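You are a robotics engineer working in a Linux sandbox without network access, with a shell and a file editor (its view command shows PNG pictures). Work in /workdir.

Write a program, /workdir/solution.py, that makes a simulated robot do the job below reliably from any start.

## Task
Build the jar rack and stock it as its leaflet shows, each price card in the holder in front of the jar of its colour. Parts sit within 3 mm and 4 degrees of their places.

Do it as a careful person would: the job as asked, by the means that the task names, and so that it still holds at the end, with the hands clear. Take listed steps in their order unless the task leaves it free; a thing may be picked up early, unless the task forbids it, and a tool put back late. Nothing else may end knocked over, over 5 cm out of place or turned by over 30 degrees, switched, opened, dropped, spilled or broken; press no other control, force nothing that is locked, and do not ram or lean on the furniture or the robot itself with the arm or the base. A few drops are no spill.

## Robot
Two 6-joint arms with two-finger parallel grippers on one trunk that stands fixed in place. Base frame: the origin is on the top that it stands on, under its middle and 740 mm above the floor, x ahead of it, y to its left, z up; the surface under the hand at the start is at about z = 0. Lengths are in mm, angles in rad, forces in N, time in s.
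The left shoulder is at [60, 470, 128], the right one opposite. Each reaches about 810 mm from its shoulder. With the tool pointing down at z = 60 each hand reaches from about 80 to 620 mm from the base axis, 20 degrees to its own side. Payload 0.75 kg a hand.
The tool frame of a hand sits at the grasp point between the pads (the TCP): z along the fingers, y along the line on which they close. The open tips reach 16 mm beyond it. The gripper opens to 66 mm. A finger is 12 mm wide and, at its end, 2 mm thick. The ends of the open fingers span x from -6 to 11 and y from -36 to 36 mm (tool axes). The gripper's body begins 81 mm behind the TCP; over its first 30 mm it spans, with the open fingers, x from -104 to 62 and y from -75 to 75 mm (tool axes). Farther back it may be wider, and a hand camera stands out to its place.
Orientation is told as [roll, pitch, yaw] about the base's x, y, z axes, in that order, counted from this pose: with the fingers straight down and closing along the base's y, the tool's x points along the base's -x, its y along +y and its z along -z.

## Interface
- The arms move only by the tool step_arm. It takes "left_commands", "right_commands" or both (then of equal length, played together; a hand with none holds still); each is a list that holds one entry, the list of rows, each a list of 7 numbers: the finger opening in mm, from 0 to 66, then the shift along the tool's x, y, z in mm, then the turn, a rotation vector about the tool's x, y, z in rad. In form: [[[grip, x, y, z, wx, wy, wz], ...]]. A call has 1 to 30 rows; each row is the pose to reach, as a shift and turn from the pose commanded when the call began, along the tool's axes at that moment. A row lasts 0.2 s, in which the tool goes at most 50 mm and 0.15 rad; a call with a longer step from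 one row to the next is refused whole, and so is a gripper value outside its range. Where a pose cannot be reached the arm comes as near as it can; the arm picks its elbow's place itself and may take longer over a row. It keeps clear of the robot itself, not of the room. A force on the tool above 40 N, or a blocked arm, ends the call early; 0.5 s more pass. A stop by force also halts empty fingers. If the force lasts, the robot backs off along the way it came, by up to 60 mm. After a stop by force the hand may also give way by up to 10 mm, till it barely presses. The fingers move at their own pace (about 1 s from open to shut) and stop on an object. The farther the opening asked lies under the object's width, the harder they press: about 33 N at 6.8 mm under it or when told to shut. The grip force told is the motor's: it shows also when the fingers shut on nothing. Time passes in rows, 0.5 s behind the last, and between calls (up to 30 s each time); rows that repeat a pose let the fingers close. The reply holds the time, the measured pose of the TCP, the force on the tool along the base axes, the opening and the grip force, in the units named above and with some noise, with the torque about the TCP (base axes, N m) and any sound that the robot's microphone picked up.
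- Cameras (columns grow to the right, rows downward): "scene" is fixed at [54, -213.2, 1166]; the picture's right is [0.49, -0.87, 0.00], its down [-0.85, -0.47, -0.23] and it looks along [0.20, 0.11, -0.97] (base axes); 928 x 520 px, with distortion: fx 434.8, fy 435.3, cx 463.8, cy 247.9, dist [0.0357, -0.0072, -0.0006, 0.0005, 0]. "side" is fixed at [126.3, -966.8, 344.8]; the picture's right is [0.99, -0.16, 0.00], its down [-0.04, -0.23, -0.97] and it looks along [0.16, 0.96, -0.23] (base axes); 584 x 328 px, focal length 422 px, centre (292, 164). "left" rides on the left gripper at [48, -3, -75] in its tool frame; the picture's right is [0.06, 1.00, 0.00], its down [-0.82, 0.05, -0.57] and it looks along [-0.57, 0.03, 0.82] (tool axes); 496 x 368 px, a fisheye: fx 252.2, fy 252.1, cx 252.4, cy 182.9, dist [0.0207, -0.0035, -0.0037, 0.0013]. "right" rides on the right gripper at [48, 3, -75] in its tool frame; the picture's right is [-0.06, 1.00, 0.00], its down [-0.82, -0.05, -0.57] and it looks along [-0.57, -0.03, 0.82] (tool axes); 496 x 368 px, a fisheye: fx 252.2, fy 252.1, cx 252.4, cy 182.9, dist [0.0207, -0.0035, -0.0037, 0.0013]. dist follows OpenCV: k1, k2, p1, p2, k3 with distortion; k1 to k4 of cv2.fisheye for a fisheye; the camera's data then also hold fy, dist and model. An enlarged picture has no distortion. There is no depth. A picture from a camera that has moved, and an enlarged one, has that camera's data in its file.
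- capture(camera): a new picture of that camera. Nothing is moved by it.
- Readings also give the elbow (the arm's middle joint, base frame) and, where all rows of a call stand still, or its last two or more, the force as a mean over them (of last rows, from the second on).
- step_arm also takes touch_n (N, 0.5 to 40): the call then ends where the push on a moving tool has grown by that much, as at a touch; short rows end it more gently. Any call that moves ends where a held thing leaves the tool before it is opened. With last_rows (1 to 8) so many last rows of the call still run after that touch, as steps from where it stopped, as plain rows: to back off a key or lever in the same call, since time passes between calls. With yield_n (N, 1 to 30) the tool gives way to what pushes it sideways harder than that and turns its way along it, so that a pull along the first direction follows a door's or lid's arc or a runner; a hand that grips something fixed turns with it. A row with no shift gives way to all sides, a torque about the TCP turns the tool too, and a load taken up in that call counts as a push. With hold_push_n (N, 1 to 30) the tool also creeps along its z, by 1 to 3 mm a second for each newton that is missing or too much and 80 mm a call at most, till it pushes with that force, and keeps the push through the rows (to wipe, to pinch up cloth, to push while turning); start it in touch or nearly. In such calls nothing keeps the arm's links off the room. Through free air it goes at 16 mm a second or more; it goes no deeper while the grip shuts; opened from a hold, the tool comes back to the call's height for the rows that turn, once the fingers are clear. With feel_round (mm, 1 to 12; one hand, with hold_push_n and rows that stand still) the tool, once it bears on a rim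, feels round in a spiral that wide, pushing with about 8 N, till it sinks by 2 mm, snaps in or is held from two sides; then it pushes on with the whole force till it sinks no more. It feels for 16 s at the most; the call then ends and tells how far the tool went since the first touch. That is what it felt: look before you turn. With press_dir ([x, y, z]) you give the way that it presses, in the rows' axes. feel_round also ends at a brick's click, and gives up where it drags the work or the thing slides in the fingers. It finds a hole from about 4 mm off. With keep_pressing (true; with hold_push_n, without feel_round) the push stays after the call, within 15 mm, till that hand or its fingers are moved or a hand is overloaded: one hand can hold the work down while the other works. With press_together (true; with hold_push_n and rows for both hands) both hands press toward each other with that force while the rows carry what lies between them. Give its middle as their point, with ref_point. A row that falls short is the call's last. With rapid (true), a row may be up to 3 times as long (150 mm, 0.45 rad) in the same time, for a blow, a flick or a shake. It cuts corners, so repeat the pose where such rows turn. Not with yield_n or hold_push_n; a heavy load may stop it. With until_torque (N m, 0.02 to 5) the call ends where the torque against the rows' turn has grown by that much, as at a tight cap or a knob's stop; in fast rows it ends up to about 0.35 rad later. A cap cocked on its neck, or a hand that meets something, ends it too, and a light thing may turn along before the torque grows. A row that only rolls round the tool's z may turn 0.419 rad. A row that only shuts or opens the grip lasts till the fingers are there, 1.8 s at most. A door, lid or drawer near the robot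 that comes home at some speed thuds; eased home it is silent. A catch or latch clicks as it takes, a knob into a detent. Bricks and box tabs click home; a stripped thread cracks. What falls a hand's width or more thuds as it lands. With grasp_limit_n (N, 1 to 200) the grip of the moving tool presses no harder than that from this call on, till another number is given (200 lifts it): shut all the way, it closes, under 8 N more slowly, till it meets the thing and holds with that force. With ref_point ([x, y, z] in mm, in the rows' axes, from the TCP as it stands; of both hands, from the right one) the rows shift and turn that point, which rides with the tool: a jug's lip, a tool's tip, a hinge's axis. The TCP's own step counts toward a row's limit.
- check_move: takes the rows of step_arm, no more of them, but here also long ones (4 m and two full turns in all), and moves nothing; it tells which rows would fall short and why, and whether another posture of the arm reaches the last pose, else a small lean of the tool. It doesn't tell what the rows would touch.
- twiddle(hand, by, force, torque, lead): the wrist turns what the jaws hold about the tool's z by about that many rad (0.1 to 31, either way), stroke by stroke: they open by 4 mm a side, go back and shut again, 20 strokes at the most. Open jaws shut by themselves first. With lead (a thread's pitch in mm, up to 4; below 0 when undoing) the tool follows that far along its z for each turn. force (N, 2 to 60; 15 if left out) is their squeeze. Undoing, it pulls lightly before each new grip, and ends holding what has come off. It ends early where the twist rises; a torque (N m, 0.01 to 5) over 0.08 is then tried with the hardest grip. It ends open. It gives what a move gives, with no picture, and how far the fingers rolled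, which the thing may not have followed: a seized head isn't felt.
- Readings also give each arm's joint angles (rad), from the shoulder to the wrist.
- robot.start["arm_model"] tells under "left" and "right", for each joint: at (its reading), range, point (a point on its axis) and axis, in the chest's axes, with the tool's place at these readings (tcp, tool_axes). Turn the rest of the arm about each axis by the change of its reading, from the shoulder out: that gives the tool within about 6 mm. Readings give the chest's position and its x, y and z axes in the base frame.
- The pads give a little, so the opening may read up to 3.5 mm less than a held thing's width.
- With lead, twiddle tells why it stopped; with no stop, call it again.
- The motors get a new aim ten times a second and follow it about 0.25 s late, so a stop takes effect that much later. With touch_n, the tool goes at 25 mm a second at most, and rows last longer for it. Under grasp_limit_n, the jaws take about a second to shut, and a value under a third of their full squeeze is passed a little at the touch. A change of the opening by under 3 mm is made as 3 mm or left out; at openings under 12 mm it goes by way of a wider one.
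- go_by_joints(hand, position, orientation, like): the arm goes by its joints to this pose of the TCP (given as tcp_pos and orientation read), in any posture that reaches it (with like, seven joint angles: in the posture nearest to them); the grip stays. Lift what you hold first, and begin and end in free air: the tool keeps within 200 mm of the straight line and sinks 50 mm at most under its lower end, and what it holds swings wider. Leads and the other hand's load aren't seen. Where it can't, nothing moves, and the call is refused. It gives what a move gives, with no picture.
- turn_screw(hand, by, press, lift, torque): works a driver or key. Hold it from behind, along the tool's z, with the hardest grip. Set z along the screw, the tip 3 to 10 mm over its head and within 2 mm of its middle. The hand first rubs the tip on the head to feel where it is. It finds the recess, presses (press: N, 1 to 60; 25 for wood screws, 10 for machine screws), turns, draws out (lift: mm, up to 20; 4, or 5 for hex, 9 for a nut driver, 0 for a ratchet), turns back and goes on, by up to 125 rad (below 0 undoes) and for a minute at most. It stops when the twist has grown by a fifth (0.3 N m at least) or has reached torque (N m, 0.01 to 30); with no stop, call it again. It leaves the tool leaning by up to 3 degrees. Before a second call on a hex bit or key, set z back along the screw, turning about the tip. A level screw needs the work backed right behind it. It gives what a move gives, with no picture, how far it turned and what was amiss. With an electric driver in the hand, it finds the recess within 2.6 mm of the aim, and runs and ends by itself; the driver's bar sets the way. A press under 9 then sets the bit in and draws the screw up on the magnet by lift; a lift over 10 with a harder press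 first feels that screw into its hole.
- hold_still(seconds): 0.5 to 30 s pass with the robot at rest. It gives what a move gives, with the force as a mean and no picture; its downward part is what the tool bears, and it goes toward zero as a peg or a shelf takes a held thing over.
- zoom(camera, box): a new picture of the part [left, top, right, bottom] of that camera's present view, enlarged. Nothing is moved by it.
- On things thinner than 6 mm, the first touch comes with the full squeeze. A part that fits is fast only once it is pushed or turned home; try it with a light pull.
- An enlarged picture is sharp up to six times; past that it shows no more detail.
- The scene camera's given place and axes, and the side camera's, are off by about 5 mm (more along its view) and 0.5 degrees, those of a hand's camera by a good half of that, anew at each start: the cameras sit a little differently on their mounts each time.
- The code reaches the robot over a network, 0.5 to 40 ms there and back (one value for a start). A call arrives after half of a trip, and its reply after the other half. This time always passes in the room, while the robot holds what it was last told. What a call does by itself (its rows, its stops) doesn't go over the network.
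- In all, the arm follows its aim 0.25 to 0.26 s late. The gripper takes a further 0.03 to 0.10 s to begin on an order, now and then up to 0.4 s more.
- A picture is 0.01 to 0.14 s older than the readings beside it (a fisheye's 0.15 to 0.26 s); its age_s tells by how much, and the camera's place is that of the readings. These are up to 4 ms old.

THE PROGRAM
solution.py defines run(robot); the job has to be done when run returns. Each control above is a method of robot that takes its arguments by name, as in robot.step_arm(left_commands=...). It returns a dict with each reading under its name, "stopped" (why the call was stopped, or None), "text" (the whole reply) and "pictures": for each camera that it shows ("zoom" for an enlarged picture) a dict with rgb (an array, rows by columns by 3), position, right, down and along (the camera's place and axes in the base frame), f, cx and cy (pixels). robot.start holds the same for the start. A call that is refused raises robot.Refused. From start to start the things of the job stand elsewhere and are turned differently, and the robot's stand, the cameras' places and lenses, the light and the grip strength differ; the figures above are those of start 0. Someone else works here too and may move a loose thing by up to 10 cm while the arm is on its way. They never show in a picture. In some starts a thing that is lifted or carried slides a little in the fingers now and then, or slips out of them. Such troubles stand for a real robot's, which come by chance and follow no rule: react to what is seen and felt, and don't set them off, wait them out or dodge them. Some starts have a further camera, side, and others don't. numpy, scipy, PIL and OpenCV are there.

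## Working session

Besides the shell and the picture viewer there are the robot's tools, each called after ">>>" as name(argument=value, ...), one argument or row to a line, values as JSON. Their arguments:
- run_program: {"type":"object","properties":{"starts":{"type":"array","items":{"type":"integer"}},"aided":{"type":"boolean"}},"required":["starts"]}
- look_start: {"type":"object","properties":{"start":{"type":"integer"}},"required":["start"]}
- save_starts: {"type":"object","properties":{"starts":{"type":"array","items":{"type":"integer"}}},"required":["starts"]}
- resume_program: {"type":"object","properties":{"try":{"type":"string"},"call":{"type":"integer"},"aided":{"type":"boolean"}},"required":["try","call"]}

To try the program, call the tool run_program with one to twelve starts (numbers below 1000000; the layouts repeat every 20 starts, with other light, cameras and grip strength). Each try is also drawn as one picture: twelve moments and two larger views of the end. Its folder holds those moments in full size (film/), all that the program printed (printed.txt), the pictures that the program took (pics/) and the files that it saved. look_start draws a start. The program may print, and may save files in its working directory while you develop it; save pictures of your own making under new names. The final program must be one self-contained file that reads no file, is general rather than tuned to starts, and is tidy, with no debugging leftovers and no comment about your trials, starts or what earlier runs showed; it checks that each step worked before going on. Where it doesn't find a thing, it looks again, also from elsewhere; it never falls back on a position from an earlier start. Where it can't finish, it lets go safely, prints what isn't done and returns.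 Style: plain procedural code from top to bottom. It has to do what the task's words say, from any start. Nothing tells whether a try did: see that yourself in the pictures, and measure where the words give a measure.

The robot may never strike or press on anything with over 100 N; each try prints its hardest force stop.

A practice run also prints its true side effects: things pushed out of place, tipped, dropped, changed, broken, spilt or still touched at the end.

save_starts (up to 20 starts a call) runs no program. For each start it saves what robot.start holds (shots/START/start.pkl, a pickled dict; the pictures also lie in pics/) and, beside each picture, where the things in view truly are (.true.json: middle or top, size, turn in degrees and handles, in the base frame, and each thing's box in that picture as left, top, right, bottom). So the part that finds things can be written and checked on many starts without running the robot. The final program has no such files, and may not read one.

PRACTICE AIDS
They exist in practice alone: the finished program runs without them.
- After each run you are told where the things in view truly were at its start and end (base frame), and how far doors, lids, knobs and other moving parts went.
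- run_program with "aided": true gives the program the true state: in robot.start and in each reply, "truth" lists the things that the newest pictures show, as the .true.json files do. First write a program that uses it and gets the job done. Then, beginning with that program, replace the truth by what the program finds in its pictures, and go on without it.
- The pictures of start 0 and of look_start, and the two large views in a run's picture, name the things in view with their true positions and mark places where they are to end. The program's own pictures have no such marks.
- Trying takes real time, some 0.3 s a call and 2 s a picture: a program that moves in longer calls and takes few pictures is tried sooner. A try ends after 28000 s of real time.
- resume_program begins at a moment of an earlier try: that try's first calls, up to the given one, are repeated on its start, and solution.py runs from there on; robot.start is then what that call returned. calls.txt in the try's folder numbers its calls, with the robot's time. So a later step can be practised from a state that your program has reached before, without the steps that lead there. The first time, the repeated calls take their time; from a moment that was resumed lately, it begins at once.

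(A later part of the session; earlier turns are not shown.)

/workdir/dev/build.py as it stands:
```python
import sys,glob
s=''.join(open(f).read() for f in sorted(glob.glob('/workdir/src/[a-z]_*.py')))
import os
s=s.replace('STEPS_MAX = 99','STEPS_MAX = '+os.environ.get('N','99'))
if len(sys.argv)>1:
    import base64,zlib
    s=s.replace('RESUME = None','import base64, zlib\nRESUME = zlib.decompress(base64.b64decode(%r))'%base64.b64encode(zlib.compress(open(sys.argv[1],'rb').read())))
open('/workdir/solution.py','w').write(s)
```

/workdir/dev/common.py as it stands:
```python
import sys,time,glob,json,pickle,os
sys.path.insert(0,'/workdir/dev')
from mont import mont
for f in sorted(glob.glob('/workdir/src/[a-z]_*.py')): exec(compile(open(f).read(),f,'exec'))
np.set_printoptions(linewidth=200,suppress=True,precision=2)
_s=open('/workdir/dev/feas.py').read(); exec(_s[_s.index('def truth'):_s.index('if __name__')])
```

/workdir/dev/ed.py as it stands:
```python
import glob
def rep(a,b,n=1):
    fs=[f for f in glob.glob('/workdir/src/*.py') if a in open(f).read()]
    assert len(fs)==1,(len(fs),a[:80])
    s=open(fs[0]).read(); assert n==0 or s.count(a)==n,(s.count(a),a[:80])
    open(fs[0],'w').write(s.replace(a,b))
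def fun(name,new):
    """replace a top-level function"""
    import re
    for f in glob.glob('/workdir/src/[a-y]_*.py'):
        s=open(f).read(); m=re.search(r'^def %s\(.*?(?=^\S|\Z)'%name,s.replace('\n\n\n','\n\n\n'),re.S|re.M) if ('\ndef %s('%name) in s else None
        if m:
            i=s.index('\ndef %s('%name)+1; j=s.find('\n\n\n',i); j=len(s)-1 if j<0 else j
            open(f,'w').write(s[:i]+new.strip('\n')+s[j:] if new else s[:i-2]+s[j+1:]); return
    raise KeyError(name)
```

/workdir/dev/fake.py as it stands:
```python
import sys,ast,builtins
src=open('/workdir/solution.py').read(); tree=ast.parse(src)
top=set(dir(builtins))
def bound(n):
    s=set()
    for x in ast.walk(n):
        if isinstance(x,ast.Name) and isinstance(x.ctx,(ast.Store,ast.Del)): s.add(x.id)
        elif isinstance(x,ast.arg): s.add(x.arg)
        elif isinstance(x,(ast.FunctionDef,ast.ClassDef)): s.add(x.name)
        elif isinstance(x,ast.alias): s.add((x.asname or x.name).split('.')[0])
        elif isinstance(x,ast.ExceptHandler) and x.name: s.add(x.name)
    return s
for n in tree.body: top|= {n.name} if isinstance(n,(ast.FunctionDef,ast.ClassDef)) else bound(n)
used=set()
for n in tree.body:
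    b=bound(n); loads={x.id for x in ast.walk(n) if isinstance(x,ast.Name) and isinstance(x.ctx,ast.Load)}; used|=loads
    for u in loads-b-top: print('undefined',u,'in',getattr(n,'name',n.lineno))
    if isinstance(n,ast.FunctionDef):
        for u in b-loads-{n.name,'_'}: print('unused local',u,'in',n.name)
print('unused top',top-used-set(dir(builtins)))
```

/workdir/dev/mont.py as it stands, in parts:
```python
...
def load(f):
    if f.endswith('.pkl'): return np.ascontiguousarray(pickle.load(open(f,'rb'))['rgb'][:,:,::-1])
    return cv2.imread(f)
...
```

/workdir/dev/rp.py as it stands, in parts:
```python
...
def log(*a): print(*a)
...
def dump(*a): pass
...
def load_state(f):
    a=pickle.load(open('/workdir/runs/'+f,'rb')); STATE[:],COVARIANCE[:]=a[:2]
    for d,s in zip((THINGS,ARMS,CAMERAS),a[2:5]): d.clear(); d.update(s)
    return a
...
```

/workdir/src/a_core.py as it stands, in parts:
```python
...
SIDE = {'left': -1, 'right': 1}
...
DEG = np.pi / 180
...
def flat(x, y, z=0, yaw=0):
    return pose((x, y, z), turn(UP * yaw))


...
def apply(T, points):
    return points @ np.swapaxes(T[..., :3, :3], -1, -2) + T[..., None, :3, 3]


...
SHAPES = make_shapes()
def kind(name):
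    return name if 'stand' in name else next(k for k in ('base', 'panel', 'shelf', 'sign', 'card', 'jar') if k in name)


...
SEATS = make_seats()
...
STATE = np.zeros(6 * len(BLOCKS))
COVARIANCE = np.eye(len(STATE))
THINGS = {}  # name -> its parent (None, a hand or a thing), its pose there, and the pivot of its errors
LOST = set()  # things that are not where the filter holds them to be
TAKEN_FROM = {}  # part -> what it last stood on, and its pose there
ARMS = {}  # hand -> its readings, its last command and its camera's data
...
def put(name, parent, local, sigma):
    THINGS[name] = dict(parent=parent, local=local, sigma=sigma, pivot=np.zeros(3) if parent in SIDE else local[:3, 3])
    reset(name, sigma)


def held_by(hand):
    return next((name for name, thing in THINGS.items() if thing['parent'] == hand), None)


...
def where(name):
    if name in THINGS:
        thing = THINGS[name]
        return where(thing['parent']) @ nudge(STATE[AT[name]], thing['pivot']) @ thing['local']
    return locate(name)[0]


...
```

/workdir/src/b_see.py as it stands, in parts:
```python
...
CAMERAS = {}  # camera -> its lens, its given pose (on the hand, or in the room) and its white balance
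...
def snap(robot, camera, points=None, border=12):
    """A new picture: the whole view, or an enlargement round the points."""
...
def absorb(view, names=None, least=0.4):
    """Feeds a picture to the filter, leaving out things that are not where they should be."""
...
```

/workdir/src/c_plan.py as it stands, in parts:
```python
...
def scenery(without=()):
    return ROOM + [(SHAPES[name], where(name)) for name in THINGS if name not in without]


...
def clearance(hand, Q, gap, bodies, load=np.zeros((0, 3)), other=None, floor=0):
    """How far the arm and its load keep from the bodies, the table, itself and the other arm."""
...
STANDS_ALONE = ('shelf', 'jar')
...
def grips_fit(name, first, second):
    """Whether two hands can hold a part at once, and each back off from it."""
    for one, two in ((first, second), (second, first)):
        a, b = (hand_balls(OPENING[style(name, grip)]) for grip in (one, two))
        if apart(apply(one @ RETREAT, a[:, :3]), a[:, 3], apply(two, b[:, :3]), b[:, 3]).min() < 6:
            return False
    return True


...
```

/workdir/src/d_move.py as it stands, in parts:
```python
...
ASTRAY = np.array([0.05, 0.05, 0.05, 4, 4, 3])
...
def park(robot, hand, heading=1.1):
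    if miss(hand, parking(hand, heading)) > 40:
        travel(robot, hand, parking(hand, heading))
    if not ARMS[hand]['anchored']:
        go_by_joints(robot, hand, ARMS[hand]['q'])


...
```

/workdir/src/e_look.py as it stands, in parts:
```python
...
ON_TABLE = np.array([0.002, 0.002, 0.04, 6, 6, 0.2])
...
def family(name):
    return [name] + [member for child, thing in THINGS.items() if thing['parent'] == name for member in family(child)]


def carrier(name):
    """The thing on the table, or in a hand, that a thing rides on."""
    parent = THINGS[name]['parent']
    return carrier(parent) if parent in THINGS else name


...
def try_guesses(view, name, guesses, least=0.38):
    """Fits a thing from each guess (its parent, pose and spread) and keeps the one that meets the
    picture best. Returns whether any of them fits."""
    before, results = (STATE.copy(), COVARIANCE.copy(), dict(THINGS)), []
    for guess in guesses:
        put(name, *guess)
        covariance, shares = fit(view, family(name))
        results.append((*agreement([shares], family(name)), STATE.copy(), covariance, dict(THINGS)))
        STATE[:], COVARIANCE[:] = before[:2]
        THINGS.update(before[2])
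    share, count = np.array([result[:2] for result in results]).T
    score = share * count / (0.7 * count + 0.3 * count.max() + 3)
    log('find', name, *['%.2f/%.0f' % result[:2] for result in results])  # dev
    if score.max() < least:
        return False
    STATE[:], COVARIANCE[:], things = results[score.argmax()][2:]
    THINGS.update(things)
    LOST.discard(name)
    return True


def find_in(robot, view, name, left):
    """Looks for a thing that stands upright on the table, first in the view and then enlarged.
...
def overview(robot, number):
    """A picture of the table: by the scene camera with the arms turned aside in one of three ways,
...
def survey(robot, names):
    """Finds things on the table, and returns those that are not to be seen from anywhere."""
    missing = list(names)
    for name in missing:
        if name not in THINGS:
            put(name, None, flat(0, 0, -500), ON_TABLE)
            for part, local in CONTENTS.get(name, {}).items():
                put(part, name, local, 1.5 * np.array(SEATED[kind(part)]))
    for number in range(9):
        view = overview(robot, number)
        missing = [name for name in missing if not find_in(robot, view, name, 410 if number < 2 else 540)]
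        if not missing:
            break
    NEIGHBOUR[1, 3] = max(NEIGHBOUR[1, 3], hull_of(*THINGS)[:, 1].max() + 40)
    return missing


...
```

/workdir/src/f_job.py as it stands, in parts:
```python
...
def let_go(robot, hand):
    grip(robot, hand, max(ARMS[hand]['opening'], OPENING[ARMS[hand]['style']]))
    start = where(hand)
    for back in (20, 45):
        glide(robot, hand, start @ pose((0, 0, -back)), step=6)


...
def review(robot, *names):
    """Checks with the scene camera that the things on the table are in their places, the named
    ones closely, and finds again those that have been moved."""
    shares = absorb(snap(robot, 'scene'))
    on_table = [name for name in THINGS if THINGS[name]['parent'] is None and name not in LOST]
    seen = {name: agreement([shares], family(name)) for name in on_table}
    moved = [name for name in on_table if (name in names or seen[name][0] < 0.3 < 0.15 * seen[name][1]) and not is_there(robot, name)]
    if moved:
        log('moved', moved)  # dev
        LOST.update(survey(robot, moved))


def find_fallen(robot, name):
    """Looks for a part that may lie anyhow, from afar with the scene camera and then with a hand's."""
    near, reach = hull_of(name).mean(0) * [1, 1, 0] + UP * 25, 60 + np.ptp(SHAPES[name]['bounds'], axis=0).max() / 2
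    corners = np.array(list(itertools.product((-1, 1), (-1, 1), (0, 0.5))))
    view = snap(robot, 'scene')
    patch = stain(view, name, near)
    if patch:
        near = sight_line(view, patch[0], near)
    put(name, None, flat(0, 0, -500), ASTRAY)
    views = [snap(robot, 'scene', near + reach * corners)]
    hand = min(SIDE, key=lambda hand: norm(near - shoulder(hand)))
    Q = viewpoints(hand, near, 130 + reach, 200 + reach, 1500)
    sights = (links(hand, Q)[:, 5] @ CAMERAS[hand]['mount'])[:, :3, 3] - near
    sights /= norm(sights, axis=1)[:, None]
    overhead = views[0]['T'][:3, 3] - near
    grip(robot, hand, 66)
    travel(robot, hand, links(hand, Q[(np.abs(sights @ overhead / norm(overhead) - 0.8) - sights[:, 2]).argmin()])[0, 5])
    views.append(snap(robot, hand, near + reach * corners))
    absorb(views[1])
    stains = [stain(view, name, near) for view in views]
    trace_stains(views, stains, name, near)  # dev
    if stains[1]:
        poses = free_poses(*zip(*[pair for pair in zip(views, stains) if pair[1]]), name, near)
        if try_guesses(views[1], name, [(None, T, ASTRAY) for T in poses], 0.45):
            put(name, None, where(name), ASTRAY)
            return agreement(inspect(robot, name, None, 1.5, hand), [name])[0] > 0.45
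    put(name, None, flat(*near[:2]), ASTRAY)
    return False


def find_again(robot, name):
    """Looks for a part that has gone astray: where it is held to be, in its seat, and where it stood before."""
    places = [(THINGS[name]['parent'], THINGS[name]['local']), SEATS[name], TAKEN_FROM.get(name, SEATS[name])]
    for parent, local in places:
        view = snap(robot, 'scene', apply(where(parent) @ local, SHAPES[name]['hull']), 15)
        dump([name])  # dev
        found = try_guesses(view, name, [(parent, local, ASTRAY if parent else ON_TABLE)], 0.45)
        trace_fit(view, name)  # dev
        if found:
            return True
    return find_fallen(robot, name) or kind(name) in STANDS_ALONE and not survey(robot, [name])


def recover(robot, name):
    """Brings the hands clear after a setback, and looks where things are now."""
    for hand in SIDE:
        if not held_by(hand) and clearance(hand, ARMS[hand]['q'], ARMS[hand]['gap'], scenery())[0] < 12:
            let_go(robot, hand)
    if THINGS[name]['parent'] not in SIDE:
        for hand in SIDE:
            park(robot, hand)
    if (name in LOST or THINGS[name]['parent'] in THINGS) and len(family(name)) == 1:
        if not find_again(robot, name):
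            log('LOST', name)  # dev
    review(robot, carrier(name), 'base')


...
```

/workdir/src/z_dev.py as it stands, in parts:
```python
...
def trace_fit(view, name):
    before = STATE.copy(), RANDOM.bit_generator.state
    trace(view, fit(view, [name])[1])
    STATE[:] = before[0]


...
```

```bash
cd /workdir; cat > /tmp/e8.py <<'EOF'
from ed import *
rep("    LOST.discard(name)\n    return True","    return True")
rep('''    put(name, None, flat(0, 0, -500), ASTRAY)
    views = [snap(robot, 'scene', near + reach * corners)]
''','''    put(name, None, flat(*near[:2]), ASTRAY)
    views = [snap(robot, 'scene', near + reach * corners)]
''')
rep('''    views.append(snap(robot, hand, near + reach * corners))
    absorb(views[1])
''','''    views.append(snap(robot, hand, near + reach * corners))
    put(name, None, flat(0, 0, -500), ASTRAY)
    absorb(views[1])
''')
fun('find_again','''
def find_in_place(robot, name):
    """Looks for a part where it is held to be, in its seat, and where it stood before."""
    for parent, local in ((THINGS[name]['parent'], THINGS[name]['local']), SEATS[name], TAKEN_FROM.get(name, SEATS[name])):
        if parent or kind(name) in STANDS_ALONE:
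            view = snap(robot, 'scene', apply(where(parent) @ local, SHAPES[name]['hull']), 15)
            guess = (parent, local, ASTRAY) if parent else (None, flat(*local[:2, 3], 0, np.arctan2(local[1, 0], local[0, 0])), ON_TABLE)
            dump([name])  # dev
            found = try_guesses(view, name, [guess], 0.5)
            trace_fit(view, name)  # dev
            if found:
                return True
    return False
''')
fun('recover','''
def recover(robot, name, attempt):
    """Brings the hands clear after a setback, and looks where things are now."""
    for hand in SIDE:
        if not held_by(hand) and clearance(hand, ARMS[hand]['q'], ARMS[hand]['gap'], scenery())[0] < 12:
            let_go(robot, hand)
    if THINGS[name]['parent'] not in SIDE:
        for hand in SIDE:
            park(robot, hand)
    review(robot, carrier(name), 'base')
    if (name in LOST or THINGS[name]['parent'] in THINGS) and len(family(name)) == 1:
        LOST.add(name)
        if (attempt % 3 and find_in_place(robot, name) or find_fallen(robot, name) or find_in_place(robot, name)
                or kind(name) in STANDS_ALONE and not survey(robot, [name])):
            LOST.remove(name)
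        log('found', name, name not in LOST, THINGS[name]['parent'], where(name)[:3, 3], np.arccos(where(name)[2, 2].clip(-1, 1)) / DEG)  # dev
''')
rep("recover(robot, name)\n","recover(robot, name, attempt)\n")
rep('''    if moved:
        log('moved', moved)  # dev
        LOST.update(survey(robot, moved))''','''    fallen = [name for name in moved if THINGS[name]['local'][2, 2] < 1]
    log('moved', moved) if moved else None  # dev
    LOST.update(fallen, survey(robot, [name for name in moved if name not in fallen]))''')
rep('''    for number in range(9):
        view = overview(robot, number)
        missing = [name for name in missing if not find_in(robot, view, name, 410 if number < 2 else 540)]
        if not missing:
            break
''','''    for number in range(9):
        if missing:
            view = overview(robot, number)
            missing = [name for name in missing if not find_in(robot, view, name, 410 if number < 2 else 540)]
''')
rep("on_table = [name for name in THINGS if THINGS[name]['parent'] is None and name not in LOST]","on_table = [name for name in THINGS if THINGS[name]['parent'] is None and (name not in LOST or name not in SEATS)]")
EOF
PYTHONPATH=dev python3 /tmp/e8.py; cat > dev/t9.py <<'EOF'
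from rp import *
a=load_state('026_start24/end.pkl')
ck=pickle.load(open(sorted(glob.glob('/workdir/runs/026_start24/ck*.pkl'))[0],'rb'))
print(THINGS['panel 2'],ARMS['right']['gap'])
pickle.dump((STATE,COVARIANCE,THINGS,ARMS,CAMERAS,98,40,0,ck[8],ck[9],{'panel 2'}),open('/tmp/ck.pkl','wb'))
EOF
cd dev; python3 t9.py; cd ..; tail -3 runs/026_start24/calls.txt; N=2 python3 dev/build.py /tmp/ck.pkl; python3 dev/fake.py
```

```text
{'parent': None, 'local': array([[  0.99,  -0.1 ,   0.  , 236.69],
       [  0.1 ,   0.99,   0.  , -95.11],
       [  0.  ,   0.  ,   1.  ,   0.  ],
       [  0.  ,   0.  ,   0.  ,   1.  ]]), 'sigma': array([0.05, 0.05, 0.05, 4.  , 4.  , 3.  ]), 'pivot': array([236.69, -95.11,   0.  ])} 0.0
96 196.1 s step_arm
97 202.6 s step_arm
98 205.9 s step_arm
unused local stains in trace_stains
unused local head in trace_move
unused local reply in checkpoint
unused local robot in resume
unused top {'os'}
```

>>> resume_program(
  try="026_start24",
  call=98,
  aided=true,
)

```text
start 24: the program ran to its end; ended at 207 s after 1 calls; force stops 0; side effects: none; picture: runs/027_start24/film.png
truly, at the start (base frame, mm): jar rack base middle [303.0, -20.0, 15.0], turned 49.0 degrees; stepped side panel middle [519.0, 295.0, 104.0], turned -68.0 degrees; stepped side panel middle [545.0, 230.0, 104.0], turned -68.0 degrees; jar shelf middle [206.0, 388.0, 9.0], turned 83.0 degrees; jar shelf middle [336.0, 328.0, 9.0], turned -105.0 degrees; rack sign middle [526.0, -1.0, 36.0], turned -93.0 degrees; red sweet jar middle [339.0, -296.0, 30.0], turned -87.0 degrees; red price card middle [447.0, -383.0, 25.0], turned -97.0 degrees; yellow sweet jar middle [236.0, -247.0, 30.0], turned -96.0 degrees; yellow price card middle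 [489.0, -388.0, 25.0], turned -97.0 degrees; green sweet jar middle [351.0, -223.0, 30.0], turned -83.0 degrees; green price card middle [463.0, -248.0, 25.0], turned -97.0 degrees; purple sweet jar middle [182.0, -370.0, 30.0], turned -124.0 degrees; purple price card middle [497.0, -320.0, 25.0], turned -97.0 degrees; pink sweet jar middle [357.0, -369.0, 30.0], turned 84.0 degrees; pink price card middle [455.0, -315.0, 25.0], turned -97.0 degrees
truly, at the end (base frame, mm): jar rack base middle [303.0, -20.0, 15.0], turned 49.0 degrees; stepped side panel middle [519.0, 293.0, 104.0], turned -68.0 degrees; stepped side panel middle [144.0, -60.0, 38.0], turned 49.0 degrees; jar shelf middle [206.0, 388.0, 9.0], turned 83.0 degrees; jar shelf middle [336.0, 328.0, 9.0], turned -105.0 degrees; rack sign middle [526.0, -1.0, 36.0], turned -93.0 degrees; red sweet jar middle [339.0, -296.0, 30.0], turned -87.0 degrees; red price card middle [447.0, -383.0, 25.0], turned -97.0 degrees; yellow sweet jar middle [236.0, -247.0, 30.0], turned -96.0 degrees; yellow price card middle [489.0, -388.0, 25.0], turned -97.0 degrees; green sweet jar middle [351.0, -223.0, 30.0], turned -83.0 degrees; green price card middle [463.0, -248.0, 25.0], turned -97.0 degrees; purple sweet jar middle [182.0, -370.0, 30.0], turned -124.0 degrees; purple price card middle [497.0, -320.0, 25.0], turned -97.0 degrees; pink sweet jar middle [357.0, -369.0, 30.0], turned 84.0 degrees; pink price card middle [455.0, -315.0, 25.0], turned -97.0 degrees
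RecursionError: maximum recursion depth exceeded
```

```bash
cd /workdir; ls; ls runs | tail -20; wc -l src/*; tail -30 runs/027_start24/log.txt
```

```text
dev
pics
runs
s001.pkl
s002.pkl
s003.pkl
s004.pkl
s005.pkl
s006.pkl
shots
solution.py
src
start0
v001.jpg
v002.jpg
v003.jpg
v004.jpg
v005.jpg
v006.jpg
024_start2
024_start3
024_start4
024_start5
024_start8
024_start9
025_start9
026_start20
026_start23
026_start24
026_start25
026_start27
026_start28
026_start29
026_start33
026_start34
026_start35
026_start36
026_start37
027_start24
  362 src/a_core.py
  402 src/b_see.py
  305 src/c_plan.py
  154 src/d_move.py
  266 src/e_look.py
  423 src/f_job.py
  107 src/z_dev.py
 2019 total
  99   93 CHECKPOINT
  99   93 Traceback (most recent call last):
  File "solution.py", line 2013, in run
    real_run(Counted(robot))
    ~~~~~~~~^^^^^^^^^^^^^^^^
  File "solution.py", line 1903, in run
    build(robot)
    ~~~~~^^^^^^^
  File "solution.py", line 1873, in build
    persist(robot, review, carrier(name))
                           ~~~~~~~^^^^^^
  File "solution.py", line 1250, in carrier
    return carrier(parent) if parent in THINGS else name
           ~~~~~~~^^^^^^^^
  File "solution.py", line 1250, in carrier
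    return carrier(parent) if parent in THINGS else name
           ~~~~~~~^^^^^^^^
  File "solution.py", line 1250, in carrier
    return carrier(parent) if parent in THINGS else name
           ~~~~~~~^^^^^^^^
  [Previous line repeated 991 more times]
RecursionError: maximum recursion depth exceeded

  99   94 END robot 0 s, cpu 1 s
```

```bash
cd /workdir; cat src/a_core.py
```

```text
"""Builds the sweet jar rack and stocks it, in the order of its leaflet.

One Kalman filter holds the places of the parts, of the cameras and the arms' errors. It is fed
by fitting the parts' edges to pictures. Moves are planned against the same model of the table.
Lengths are in mm, angles in rad. A part's origin is the middle of its foot; its front is -y.
"""
import itertools

import cv2
import numpy as np
from scipy.spatial.distance import cdist
from scipy.spatial.transform import Rotation

SIDE = {'left': -1, 'right': 1}
OTHER = {'left': 'right', 'right': 'left'}
UP = np.array([0., 0., 1.])
DEG = np.pi / 180
RANDOM = np.random.default_rng(0)


class Setback(Exception):
    """A step did not work; the parts are looked for again and the step is tried anew."""


class NoWay(Setback):
    """No free way was found; nothing has moved."""


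# ---------------------------------------------------------------- geometry

def turn(vector):
    return cv2.Rodrigues(np.array(vector, float))[0]


def turn_of(R):
    return Rotation.from_matrix(R[..., :3, :3]).as_rotvec()


def pose(p=(0, 0, 0), R=np.eye(3)):
    T = np.eye(4)
    T[:3, :3], T[:3, 3] = R, p
    return T


def flat(x, y, z=0, yaw=0):
    return pose((x, y, z), turn(UP * yaw))


def shifted(T, shift):
    T = T.copy()
    T[..., :3, 3] += shift
    return T


def nudge(d, pivot=np.zeros(3)):
    """The pose change of a turn d[:3] about the pivot and a shift d[3:]."""
    R = turn(d[:3])
    return pose(pivot - R @ pivot + d[3:], R)


def apply(T, points):
    return points @ np.swapaxes(T[..., :3, :3], -1, -2) + T[..., None, :3, 3]


def twist(R, p):
    """Maps a small turn and shift at p, along the axes R, to a turn and shift at the origin."""
    return np.block([[R, np.zeros((3, 3))], [np.cross(p, R.T).T, R]])


def spin(axis, angles, offset=(0, 0, 0)):
    T = np.tile(pose(offset), (len(angles), 1, 1))
    i, j = (axis + 1) % 3, (axis + 2) % 3
    T[:, i, i] = T[:, j, j] = np.cos(angles)
    T[:, j, i], T[:, i, j] = np.sin(angles), -np.sin(angles)
    return T


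inv, norm = np.linalg.inv, np.linalg.norm


# ---------------------------------------------------------------- the parts

COLOURS = {'orange': (225, 105, 25), 'teal': (56, 98, 103), 'wood': (186, 160, 124),
           'red': (205, 45, 50), 'yellow': (240, 205, 40), 'green': (45, 165, 80),
           'blue': (45, 105, 215), 'purple': (115, 60, 180), 'pink': (240, 140, 195)}
GREYS = {'white': 3, 'table': 2, 'dark': 1, 'glass': 0}
MATERIALS = list(COLOURS) + list(GREYS)
ROWS = {'shelf 2': ('purple', 'pink', 'blue'), 'shelf 1': ('red', 'yellow', 'green')}
SWEETS = ROWS['shelf 2'] + ROWS['shelf 1']
CARDS, JARS = ([colour + what for colour in SWEETS] for what in (' card', ' jar'))
SOCKET_X, BASE_TOP, SHELF_TOP, PITCH, RING_Y, HOLDER_Y = 122.1, 14.1, 7.2, 72, 5.1, -24.6
STEPS = {'shelf 1': (-43.6, 33.8), 'shelf 2': (20.4, 87.8)}


def prism(outline, axis, low, high, material):
    """A convex piece: its planes, and its edges with the normals of the faces that meet there."""
    A, B = (np.insert(np.array(outline, float), axis, level, 1) for level in sorted((low, high)))
    A1, B1, n, along = np.roll(A, -1, 0), np.roll(B, -1, 0), len(A), np.eye(3)[axis]
    sides = np.cross(A1 - A, along)
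    sides *= (np.sign((sides * (A - A.mean(0))).sum(1)) / norm(sides, axis=1))[:, None]
    normals = np.vstack([sides, -along, along])
    return dict(normal=normals, offset=(normals * np.vstack([A, A[0], B[0]])).sum(1),
                start=np.vstack([A, B, A]), end=np.vstack([A1, B1, B]), face1=np.vstack([sides] * 3),
                face2=np.vstack([[-along] * n, [along] * n, np.roll(sides, 1, 0)]),
                low=A.min(0)[None], high=B.max(0)[None], material=[MATERIALS.index(material)])


def box(x0, x1, y0, y1, z0, z1, material):
    return prism([(x0, y0), (x1, y0), (x1, y1), (x0, y1)], 2, z0, z1, material)


def disc(x, y, radius, z0, z1, material):
    a = np.arange(24) * np.pi / 12
    return prism(np.c_[x + radius * np.cos(a), y + radius * np.sin(a)], 2, z0, z1, material)


def socket(x, y, half_x, half_y, wall, funnel, z0, z1, material):
    return [prism([(c + s * h, z0), (c + s * (h + wall), z0), (c + s * (h + wall), z1),
                   (c + s * (h + funnel), z1), (c + s * h, z1 - 1.5 * funnel)],
                  axis, c2 - h2 - wall, c2 + h2 + wall, material)
            for s in (-1, 1) for axis, c, h, c2, h2 in ((1, x, half_x, y, half_y), (0, y, half_y, x, half_x))]


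def tab(y0, y1, z0, z1, bevel):
    outline = [(y0, z0), (y1, z0), (y1, z1 - bevel), (y1 - bevel, z1), (y0 + bevel, z1), (y0, z1 - bevel)]
    return prism(outline, 0, -4, 4, 'orange')


def shape(pieces):
    """Joins convex pieces, and sets sample points along their edges every 1.5 mm."""
    S = {key: np.concatenate([p[key] for p in pieces]) for key in pieces[0]}
    planes = np.array([len(p['offset']) for p in pieces])
    length = norm(S['end'] - S['start'], axis=1)
    counts = np.maximum(1, (length / 1.5).astype(int))
    edge = np.repeat(np.arange(len(counts)), counts)
    part = np.concatenate([(np.arange(c) + 0.5) / c for c in counts])
    span = (S['end'] - S['start'])[edge]
    S.update(first=np.cumsum(planes) - planes, piece=np.repeat(np.arange(len(pieces)), planes),
             point=S['start'][edge] + span * part[:, None], tangent=span / length[edge, None],
             face1=S['face1'][edge], face2=S['face2'][edge], inset=np.minimum(part, 1 - part) * length[edge],
             paint=np.repeat(S['material'], 3 * (planes - 2))[edge], rank=np.arange(len(edge)) * 0.618034 % 1,
             edge=edge, bounds=np.array([S['low'].min(0), S['high'].max(0)]))
    hull, gaps = [], norm(S['point'], axis=1) + 100
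    while gaps.max() > 13:
        hull.append(S['point'][gaps.argmax()])
        gaps = np.minimum(gaps, norm(S['point'] - hull[-1], axis=1))
    S['hull'] = np.array(hull)
    return S


def make_shapes():
    base = [box(-145, 145, -85.4, 85.4, 0, BASE_TOP, 'dark'), box(-110, 110, -82.6, -76, BASE_TOP, 17, 'orange')]
    panel = [box(-4, 4, -75, 75, 0, 33.8, 'orange'), box(-4, 4, -11.4, 75, 33.8, 87.8, 'orange'),
             box(-4, 4, 52.8, 75, 87.8, 164.8, 'orange'), tab(52.8, 61.2, 164.8, 187, 2.5), tab(66.5, 75, 164.8, 187, 2.5)]
    panel += [tab(y - 12, y + 12, z, z + 14, 3) for y, z in STEPS.values()]
    shelf = [box(-117.2, 117.2, -29, 29, 0, SHELF_TOP, 'white')]
    sign = [box(-140, 140, -1.9, 1.9, 9.6, 55, 'teal'), box(-117.3, 117.3, -1.9, 1.9, 0, 9.6, 'teal')]
    panel_stand = [box(-59.8, 59.8, -82.7, 82.7, 0, 10, 'wood')]
    for s in (-1, 1):
        base += socket(s * SOCKET_X, 0, 4.1, 75.1, 4.3, 1.6, BASE_TOP, 30, 'dark')
        shelf += [box(s * 126.8, s * 140, -29, 29, 0, SHELF_TOP, 'white')]
        shelf += [box(s * 117.2, s * 126.8, t * 12.8, t * 29, 0, SHELF_TOP, 'white') for t in (-1, 1)]
        sign += [box(s * 126.7, s * 140, -1.9, 1.9, 0, 9.6, 'teal')]
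        panel_stand += socket(s * 35, 0, 4.5, 75.5, 3.8, 1.5, 10, 26.2, 'wood')
    card_stand = [box(-102.3, 102.3, -35.3, 35.3, 0, 8, 'wood')]
    for s in (-1, 0, 1):
        shelf += [disc(s * PITCH, RING_Y, 24.1, SHELF_TOP, 13.5, 'white')]
        shelf += socket(s * PITCH, HOLDER_Y, 25.5, 1.2, 3.1, 0.9, SHELF_TOP, 17.5, 'white')
        card_stand += [box(s * 68 - 29.3, s * 68 + 29.3, y - 5.2, y + 5.2, 8, 17.4, 'wood') for y in (-22.3, 22.3)]
    pieces = {'base': base, 'panel': panel, 'shelf': shelf, 'sign': sign, 'panel stand': panel_stand,
              'sign stand': [box(-70, 70, -21.9, 21.9, 0, 8, 'wood'), box(-60, 60, -13.3, 13.3, 8, 22.5, 'wood')],
              'card stand': card_stand}
    for colour in SWEETS:
        pieces[colour + ' jar'] = [disc(0, 0, 20.3, 47.4, 60, colour), disc(0, 0, 20, 0, 47.4, 'glass')]
        pieces[colour + ' card'] = [box(-24.9, 24.9, -0.8, 0.8, 0, 34, colour)]
    shapes = {name: shape(p) for name, p in pieces.items()}
    for name in ('panel', 'shelf'):
        shapes[name + ' 1'] = shapes[name + ' 2'] = shapes.pop(name)
    return shapes


SHAPES = make_shapes()


def kind(name):
    return name if 'stand' in name else next(k for k in ('base', 'panel', 'shelf', 'sign', 'card', 'jar') if k in name)


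def make_seats():
    """The parts in the leaflet's order, each with what it rests on and its pose there."""
    seats = {'panel 2': ('base', flat(-SOCKET_X, 0, BASE_TOP)), 'panel 1': ('base', flat(SOCKET_X, 0, BASE_TOP))}
    seats.update({shelf: ('base', flat(0, y, BASE_TOP + z)) for shelf, (y, z) in STEPS.items()})
    seats['sign'] = ('base', flat(0, 63.85, BASE_TOP + 155.2))
    for (what, y), shelf, i in itertools.product(((' card', HOLDER_Y), (' jar', RING_Y)), ROWS, range(3)):
        seats[ROWS[shelf][i] + what] = (shelf, flat((i - 1) * PITCH, y, SHELF_TOP))
    return seats


SEATS = make_seats()

# Per kind of part: its width in the fingers, the opening for taking it, the heights over its seat at
# which it can catch, where it is brought first (seen from the seat), how far it is lifted when taken,
# and the height over its seat to which the soft arm is aimed last.
WIDTH = {'panel': 8, 'shelf': 58, 'sign': 4, 'card': 1.6, 'jar': 40.6, 'flat panel': 22.2, 'flat sign': 55, 'flat card': 34}
OPENING = {'panel': 26, 'shelf': 66, 'sign': 24, 'card': 15, 'jar': 56, 'flat panel': 40, 'flat sign': 66, 'flat card': 48}
RIMS = {'panel': (16,), 'shelf': (14,), 'sign': (31.7, 9.6), 'card': (10.3,), 'jar': (6.3,)}
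ENTRY = {'panel': (0, 0, 50), 'shelf': (0, -20, 50), 'sign': (0, 0, 62), 'card': (0, 0, 30), 'jar': (0, 0, 62)}
LIFT = {'panel': 55, 'shelf': 55, 'sign': 50, 'card': 55, 'jar': 80}
LAST_AIM = {'panel': -5, 'shelf': -5, 'sign': -5, 'card': 4.5, 'jar': -2}


# ---------------------------------------------------------------- the filter's state

ARM_ERRORS = {'foot': [0.015] * 3 + [3] * 3, 'joints': [0.015, 0.02, 0.025, 0.05, 0.05, 0.05],
              'tool': [0.004] * 3 + [0.6] * 3, 'play': [0.004] * 3 + [0.8] * 3, 'camera': [0.008] * 3 + [3] * 3}
BLOCKS = ['scene'] + [hand + ' ' + error for hand in SIDE for error in ARM_ERRORS] + list(SHAPES)
AT = {name: slice(6 * i, 6 * i + 6) for i, name in enumerate(BLOCKS)}
STATE = np.zeros(6 * len(BLOCKS))
COVARIANCE = np.eye(len(STATE))
THINGS = {}  # name -> its parent (None, a hand or a thing), its pose there, and the pivot of its errors
LOST = set()  # things that are not where the filter holds them to be
TAKEN_FROM = {}  # part -> what it last stood on, and its pose there
ARMS = {}  # hand -> its readings, its last command and its camera's data


def reset(block, sigma):
    at = AT[block]
    STATE[at] = COVARIANCE[at] = COVARIANCE[:, at] = 0
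    COVARIANCE[at, at] = np.diag(np.square(sigma))


def loosen(block, sigma):
    COVARIANCE[AT[block], AT[block]] += np.diag(np.square(sigma))


def relax(block, sigma, kept):
    """Lets an error fade to the kept share, and be replaced by a new one."""
    at = AT[block]
    STATE[at] *= kept
    COVARIANCE[at] *= kept
    COVARIANCE[:, at] *= kept
    loosen(block, np.array(sigma) * np.sqrt(1 - kept ** 2))


def put(name, parent, local, sigma):
    THINGS[name] = dict(parent=parent, local=local, sigma=sigma, pivot=np.zeros(3) if parent in SIDE else local[:3, 3])
    reset(name, sigma)


def held_by(hand):
    return next((name for name, thing in THINGS.items() if thing['parent'] == hand), None)


def locate(name):
    """The pose of a thing or a hand, and how it moves with the filter's state."""
    J = np.zeros((6, len(STATE)))
    if name is None:
        return np.eye(4), J
    if name in SIDE:
        frames = links(name, ARMS[name]['q'])[0]
        T = frames[5]
        J[:, AT[name + ' foot']] = twist(np.eye(3), shoulder(name))
        J[:, AT[name + ' tool']] = J[:, AT[name + ' play']] = twist(T[:3, :3], T[:3, 3])
        for i, (F, axis) in enumerate(zip(frames, AXES)):
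            J[:, AT[name + ' joints'].start + i] = twist(F[:3, :3], F[:3, 3])[:, axis] * (SIDE[name] if axis == 2 else 1)
        return T, J
    thing = THINGS[name]
    T, J = locate(thing['parent'])
    J[:, AT[name]] = twist(T[:3, :3], apply(T, thing['pivot'][None])[0])
    return T @ nudge(STATE[AT[name]], thing['pivot']) @ thing['local'], J


def where(name):
    if name in THINGS:
        thing = THINGS[name]
        return where(thing['parent']) @ nudge(STATE[AT[name]], thing['pivot']) @ thing['local']
    return locate(name)[0]


# ---------------------------------------------------------------- the arms

AXES = (2, 1, 1, 2, 1, 2)
UPPER_ARM, ELBOW_BEND, FOREARM, WRIST = 305.94, 0.1974, 300., 199.8
LOW = np.array([-2.2, -1.7, 0.4, -2.9, 0.25, -2.9])
HIGH = np.array([2.2, 1.19, 2.95, 2.9, 2.1, 2.9])
HAND_DOWN = np.diag([-1., 1., -1.])


def shoulder(hand):
    return np.array([60., -470. * SIDE[hand], 128.])


def chain(hand, Q):
    """The six link frames for each row of joint angles, as the motors tell them."""
    elbow = UPPER_ARM * np.array([np.sin(ELBOW_BEND), 0, np.cos(ELBOW_BEND)])
    frames = [np.eye(4)]
    for q, axis, offset in zip(np.atleast_2d(Q).T, AXES, (shoulder(hand), 0, elbow, UP * FOREARM, 0, UP * WRIST)):
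        frames.append(frames[-1] @ spin(axis, q * (SIDE[hand] if axis == 2 else 1), offset))
    return np.stack(frames[1:], 1)


def unchain(hand, poses):
    """The joint angles for poses of the hand, as the motors tell them."""
    T, s = np.reshape(poses, (-1, 4, 4)), SIDE[hand]
    w = T[:, :3, 3] - T[:, :3, 2] * WRIST - shoulder(hand)
    heading = np.arctan2(w[:, 1], w[:, 0])
    bend = np.arccos(np.clip(((w * w).sum(1) - UPPER_ARM ** 2 - FOREARM ** 2) / (2 * UPPER_ARM * FOREARM), -1, 1))
    lift = np.arctan2(norm(w[:, :2], axis=1), w[:, 2]) - np.arctan2(np.sin(bend), UPPER_ARM / FOREARM + np.cos(bend))
    M = np.swapaxes(spin(2, heading) @ spin(1, lift + bend), 1, 2) @ T
    return np.c_[s * heading, lift - ELBOW_BEND, bend + ELBOW_BEND, s * np.arctan2(M[:, 1, 2], M[:, 0, 2]),
                 np.arccos(M[:, 2, 2].clip(-1, 1)), s * np.arctan2(M[:, 2, 1], -M[:, 2, 0])]


def arm_errors(hand):
    foot, joints, tool, play = (STATE[AT[hand + ' ' + error]] for error in ('foot', 'joints', 'tool', 'play'))
    return nudge(foot, shoulder(hand)), joints, nudge(tool + play)


def links(hand, Q):
    """The link frames as they truly lie."""
    foot, joints, tool = arm_errors(hand)
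    frames = foot @ chain(hand, Q + joints)
    frames[:, 5] = frames[:, 5] @ tool
    return frames


def solve(hand, poses):
    """Joint readings that bring the hand truly to each pose, and whether they are within reach."""
    foot, joints, tool = arm_errors(hand)
    Q = unchain(hand, inv(foot) @ np.reshape(poses, (-1, 4, 4)) @ inv(tool))
    return Q - joints, ((Q - joints > LOW) & (Q - joints < HIGH)).all(1) & (Q[:, 2] > LOW[2])


def balls(xs, ys, zs, radius):
    return [(x, y, z, radius) for x in xs for y in ys for z in zs]


FINGER = np.array(balls((-3, 2, 7), [1.2], [14], 2) + balls((-4, 1, 6), [2], [7], 3) + balls((-5, 0, 6), [4], [-1], 4.5)
                  + balls((-7, 6), [7], [-11], 7) + balls((-9, 6), [10], [-22], 10) + balls((-11, 7), [13], [-35], 12)
                  + balls((-15, 0, 14), [14], (-50, -66), 13))
PALM = np.array(balls((-18, 15), np.arange(-70, 71, 10), [-77], 5) + balls((-8, 6), np.arange(-60, 61, 20), [-88], 15)
                + balls((32, 47), (-6, 6), [-90], 16) + balls([-9], [0], [-120], 32)
                + balls((-52, -72, -92), [0], [-118], 26) + balls([0], [0], (-160, -200), 42))
UPPER_BALLS = np.array(balls([0], [0], (70, 140, 210), 48) + balls([15], [0], [290], 62))
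FOREARM_BALLS = np.array(balls([0], [0], [0], 55) + balls([0], [0], np.arange(60, 271, 35), 36))


def hand_balls(gap):
    finger = FINGER + [0, gap / 2, 0, 0]
    return np.vstack([finger, finger * [1, -1, 1, 1], PALM])


def arm_balls(frames, gap, load=np.zeros((0, 3))):
    """Middles and radii of the balls that stand for an arm: upper arm, forearm, hand, load."""
    groups = ((1, UPPER_BALLS), (2, FOREARM_BALLS), (5, hand_balls(gap)), (5, np.c_[load, np.zeros(len(load))]))
    return (np.concatenate([apply(frames[:, link], b[:, :3]) for link, b in groups], 1),
            np.concatenate([b[:, 3] for _, b in groups]))


def present_balls(hand):
    middles, radii = arm_balls(links(hand, ARMS[hand]['q']), ARMS[hand]['gap'])
    return middles[0], radii
```

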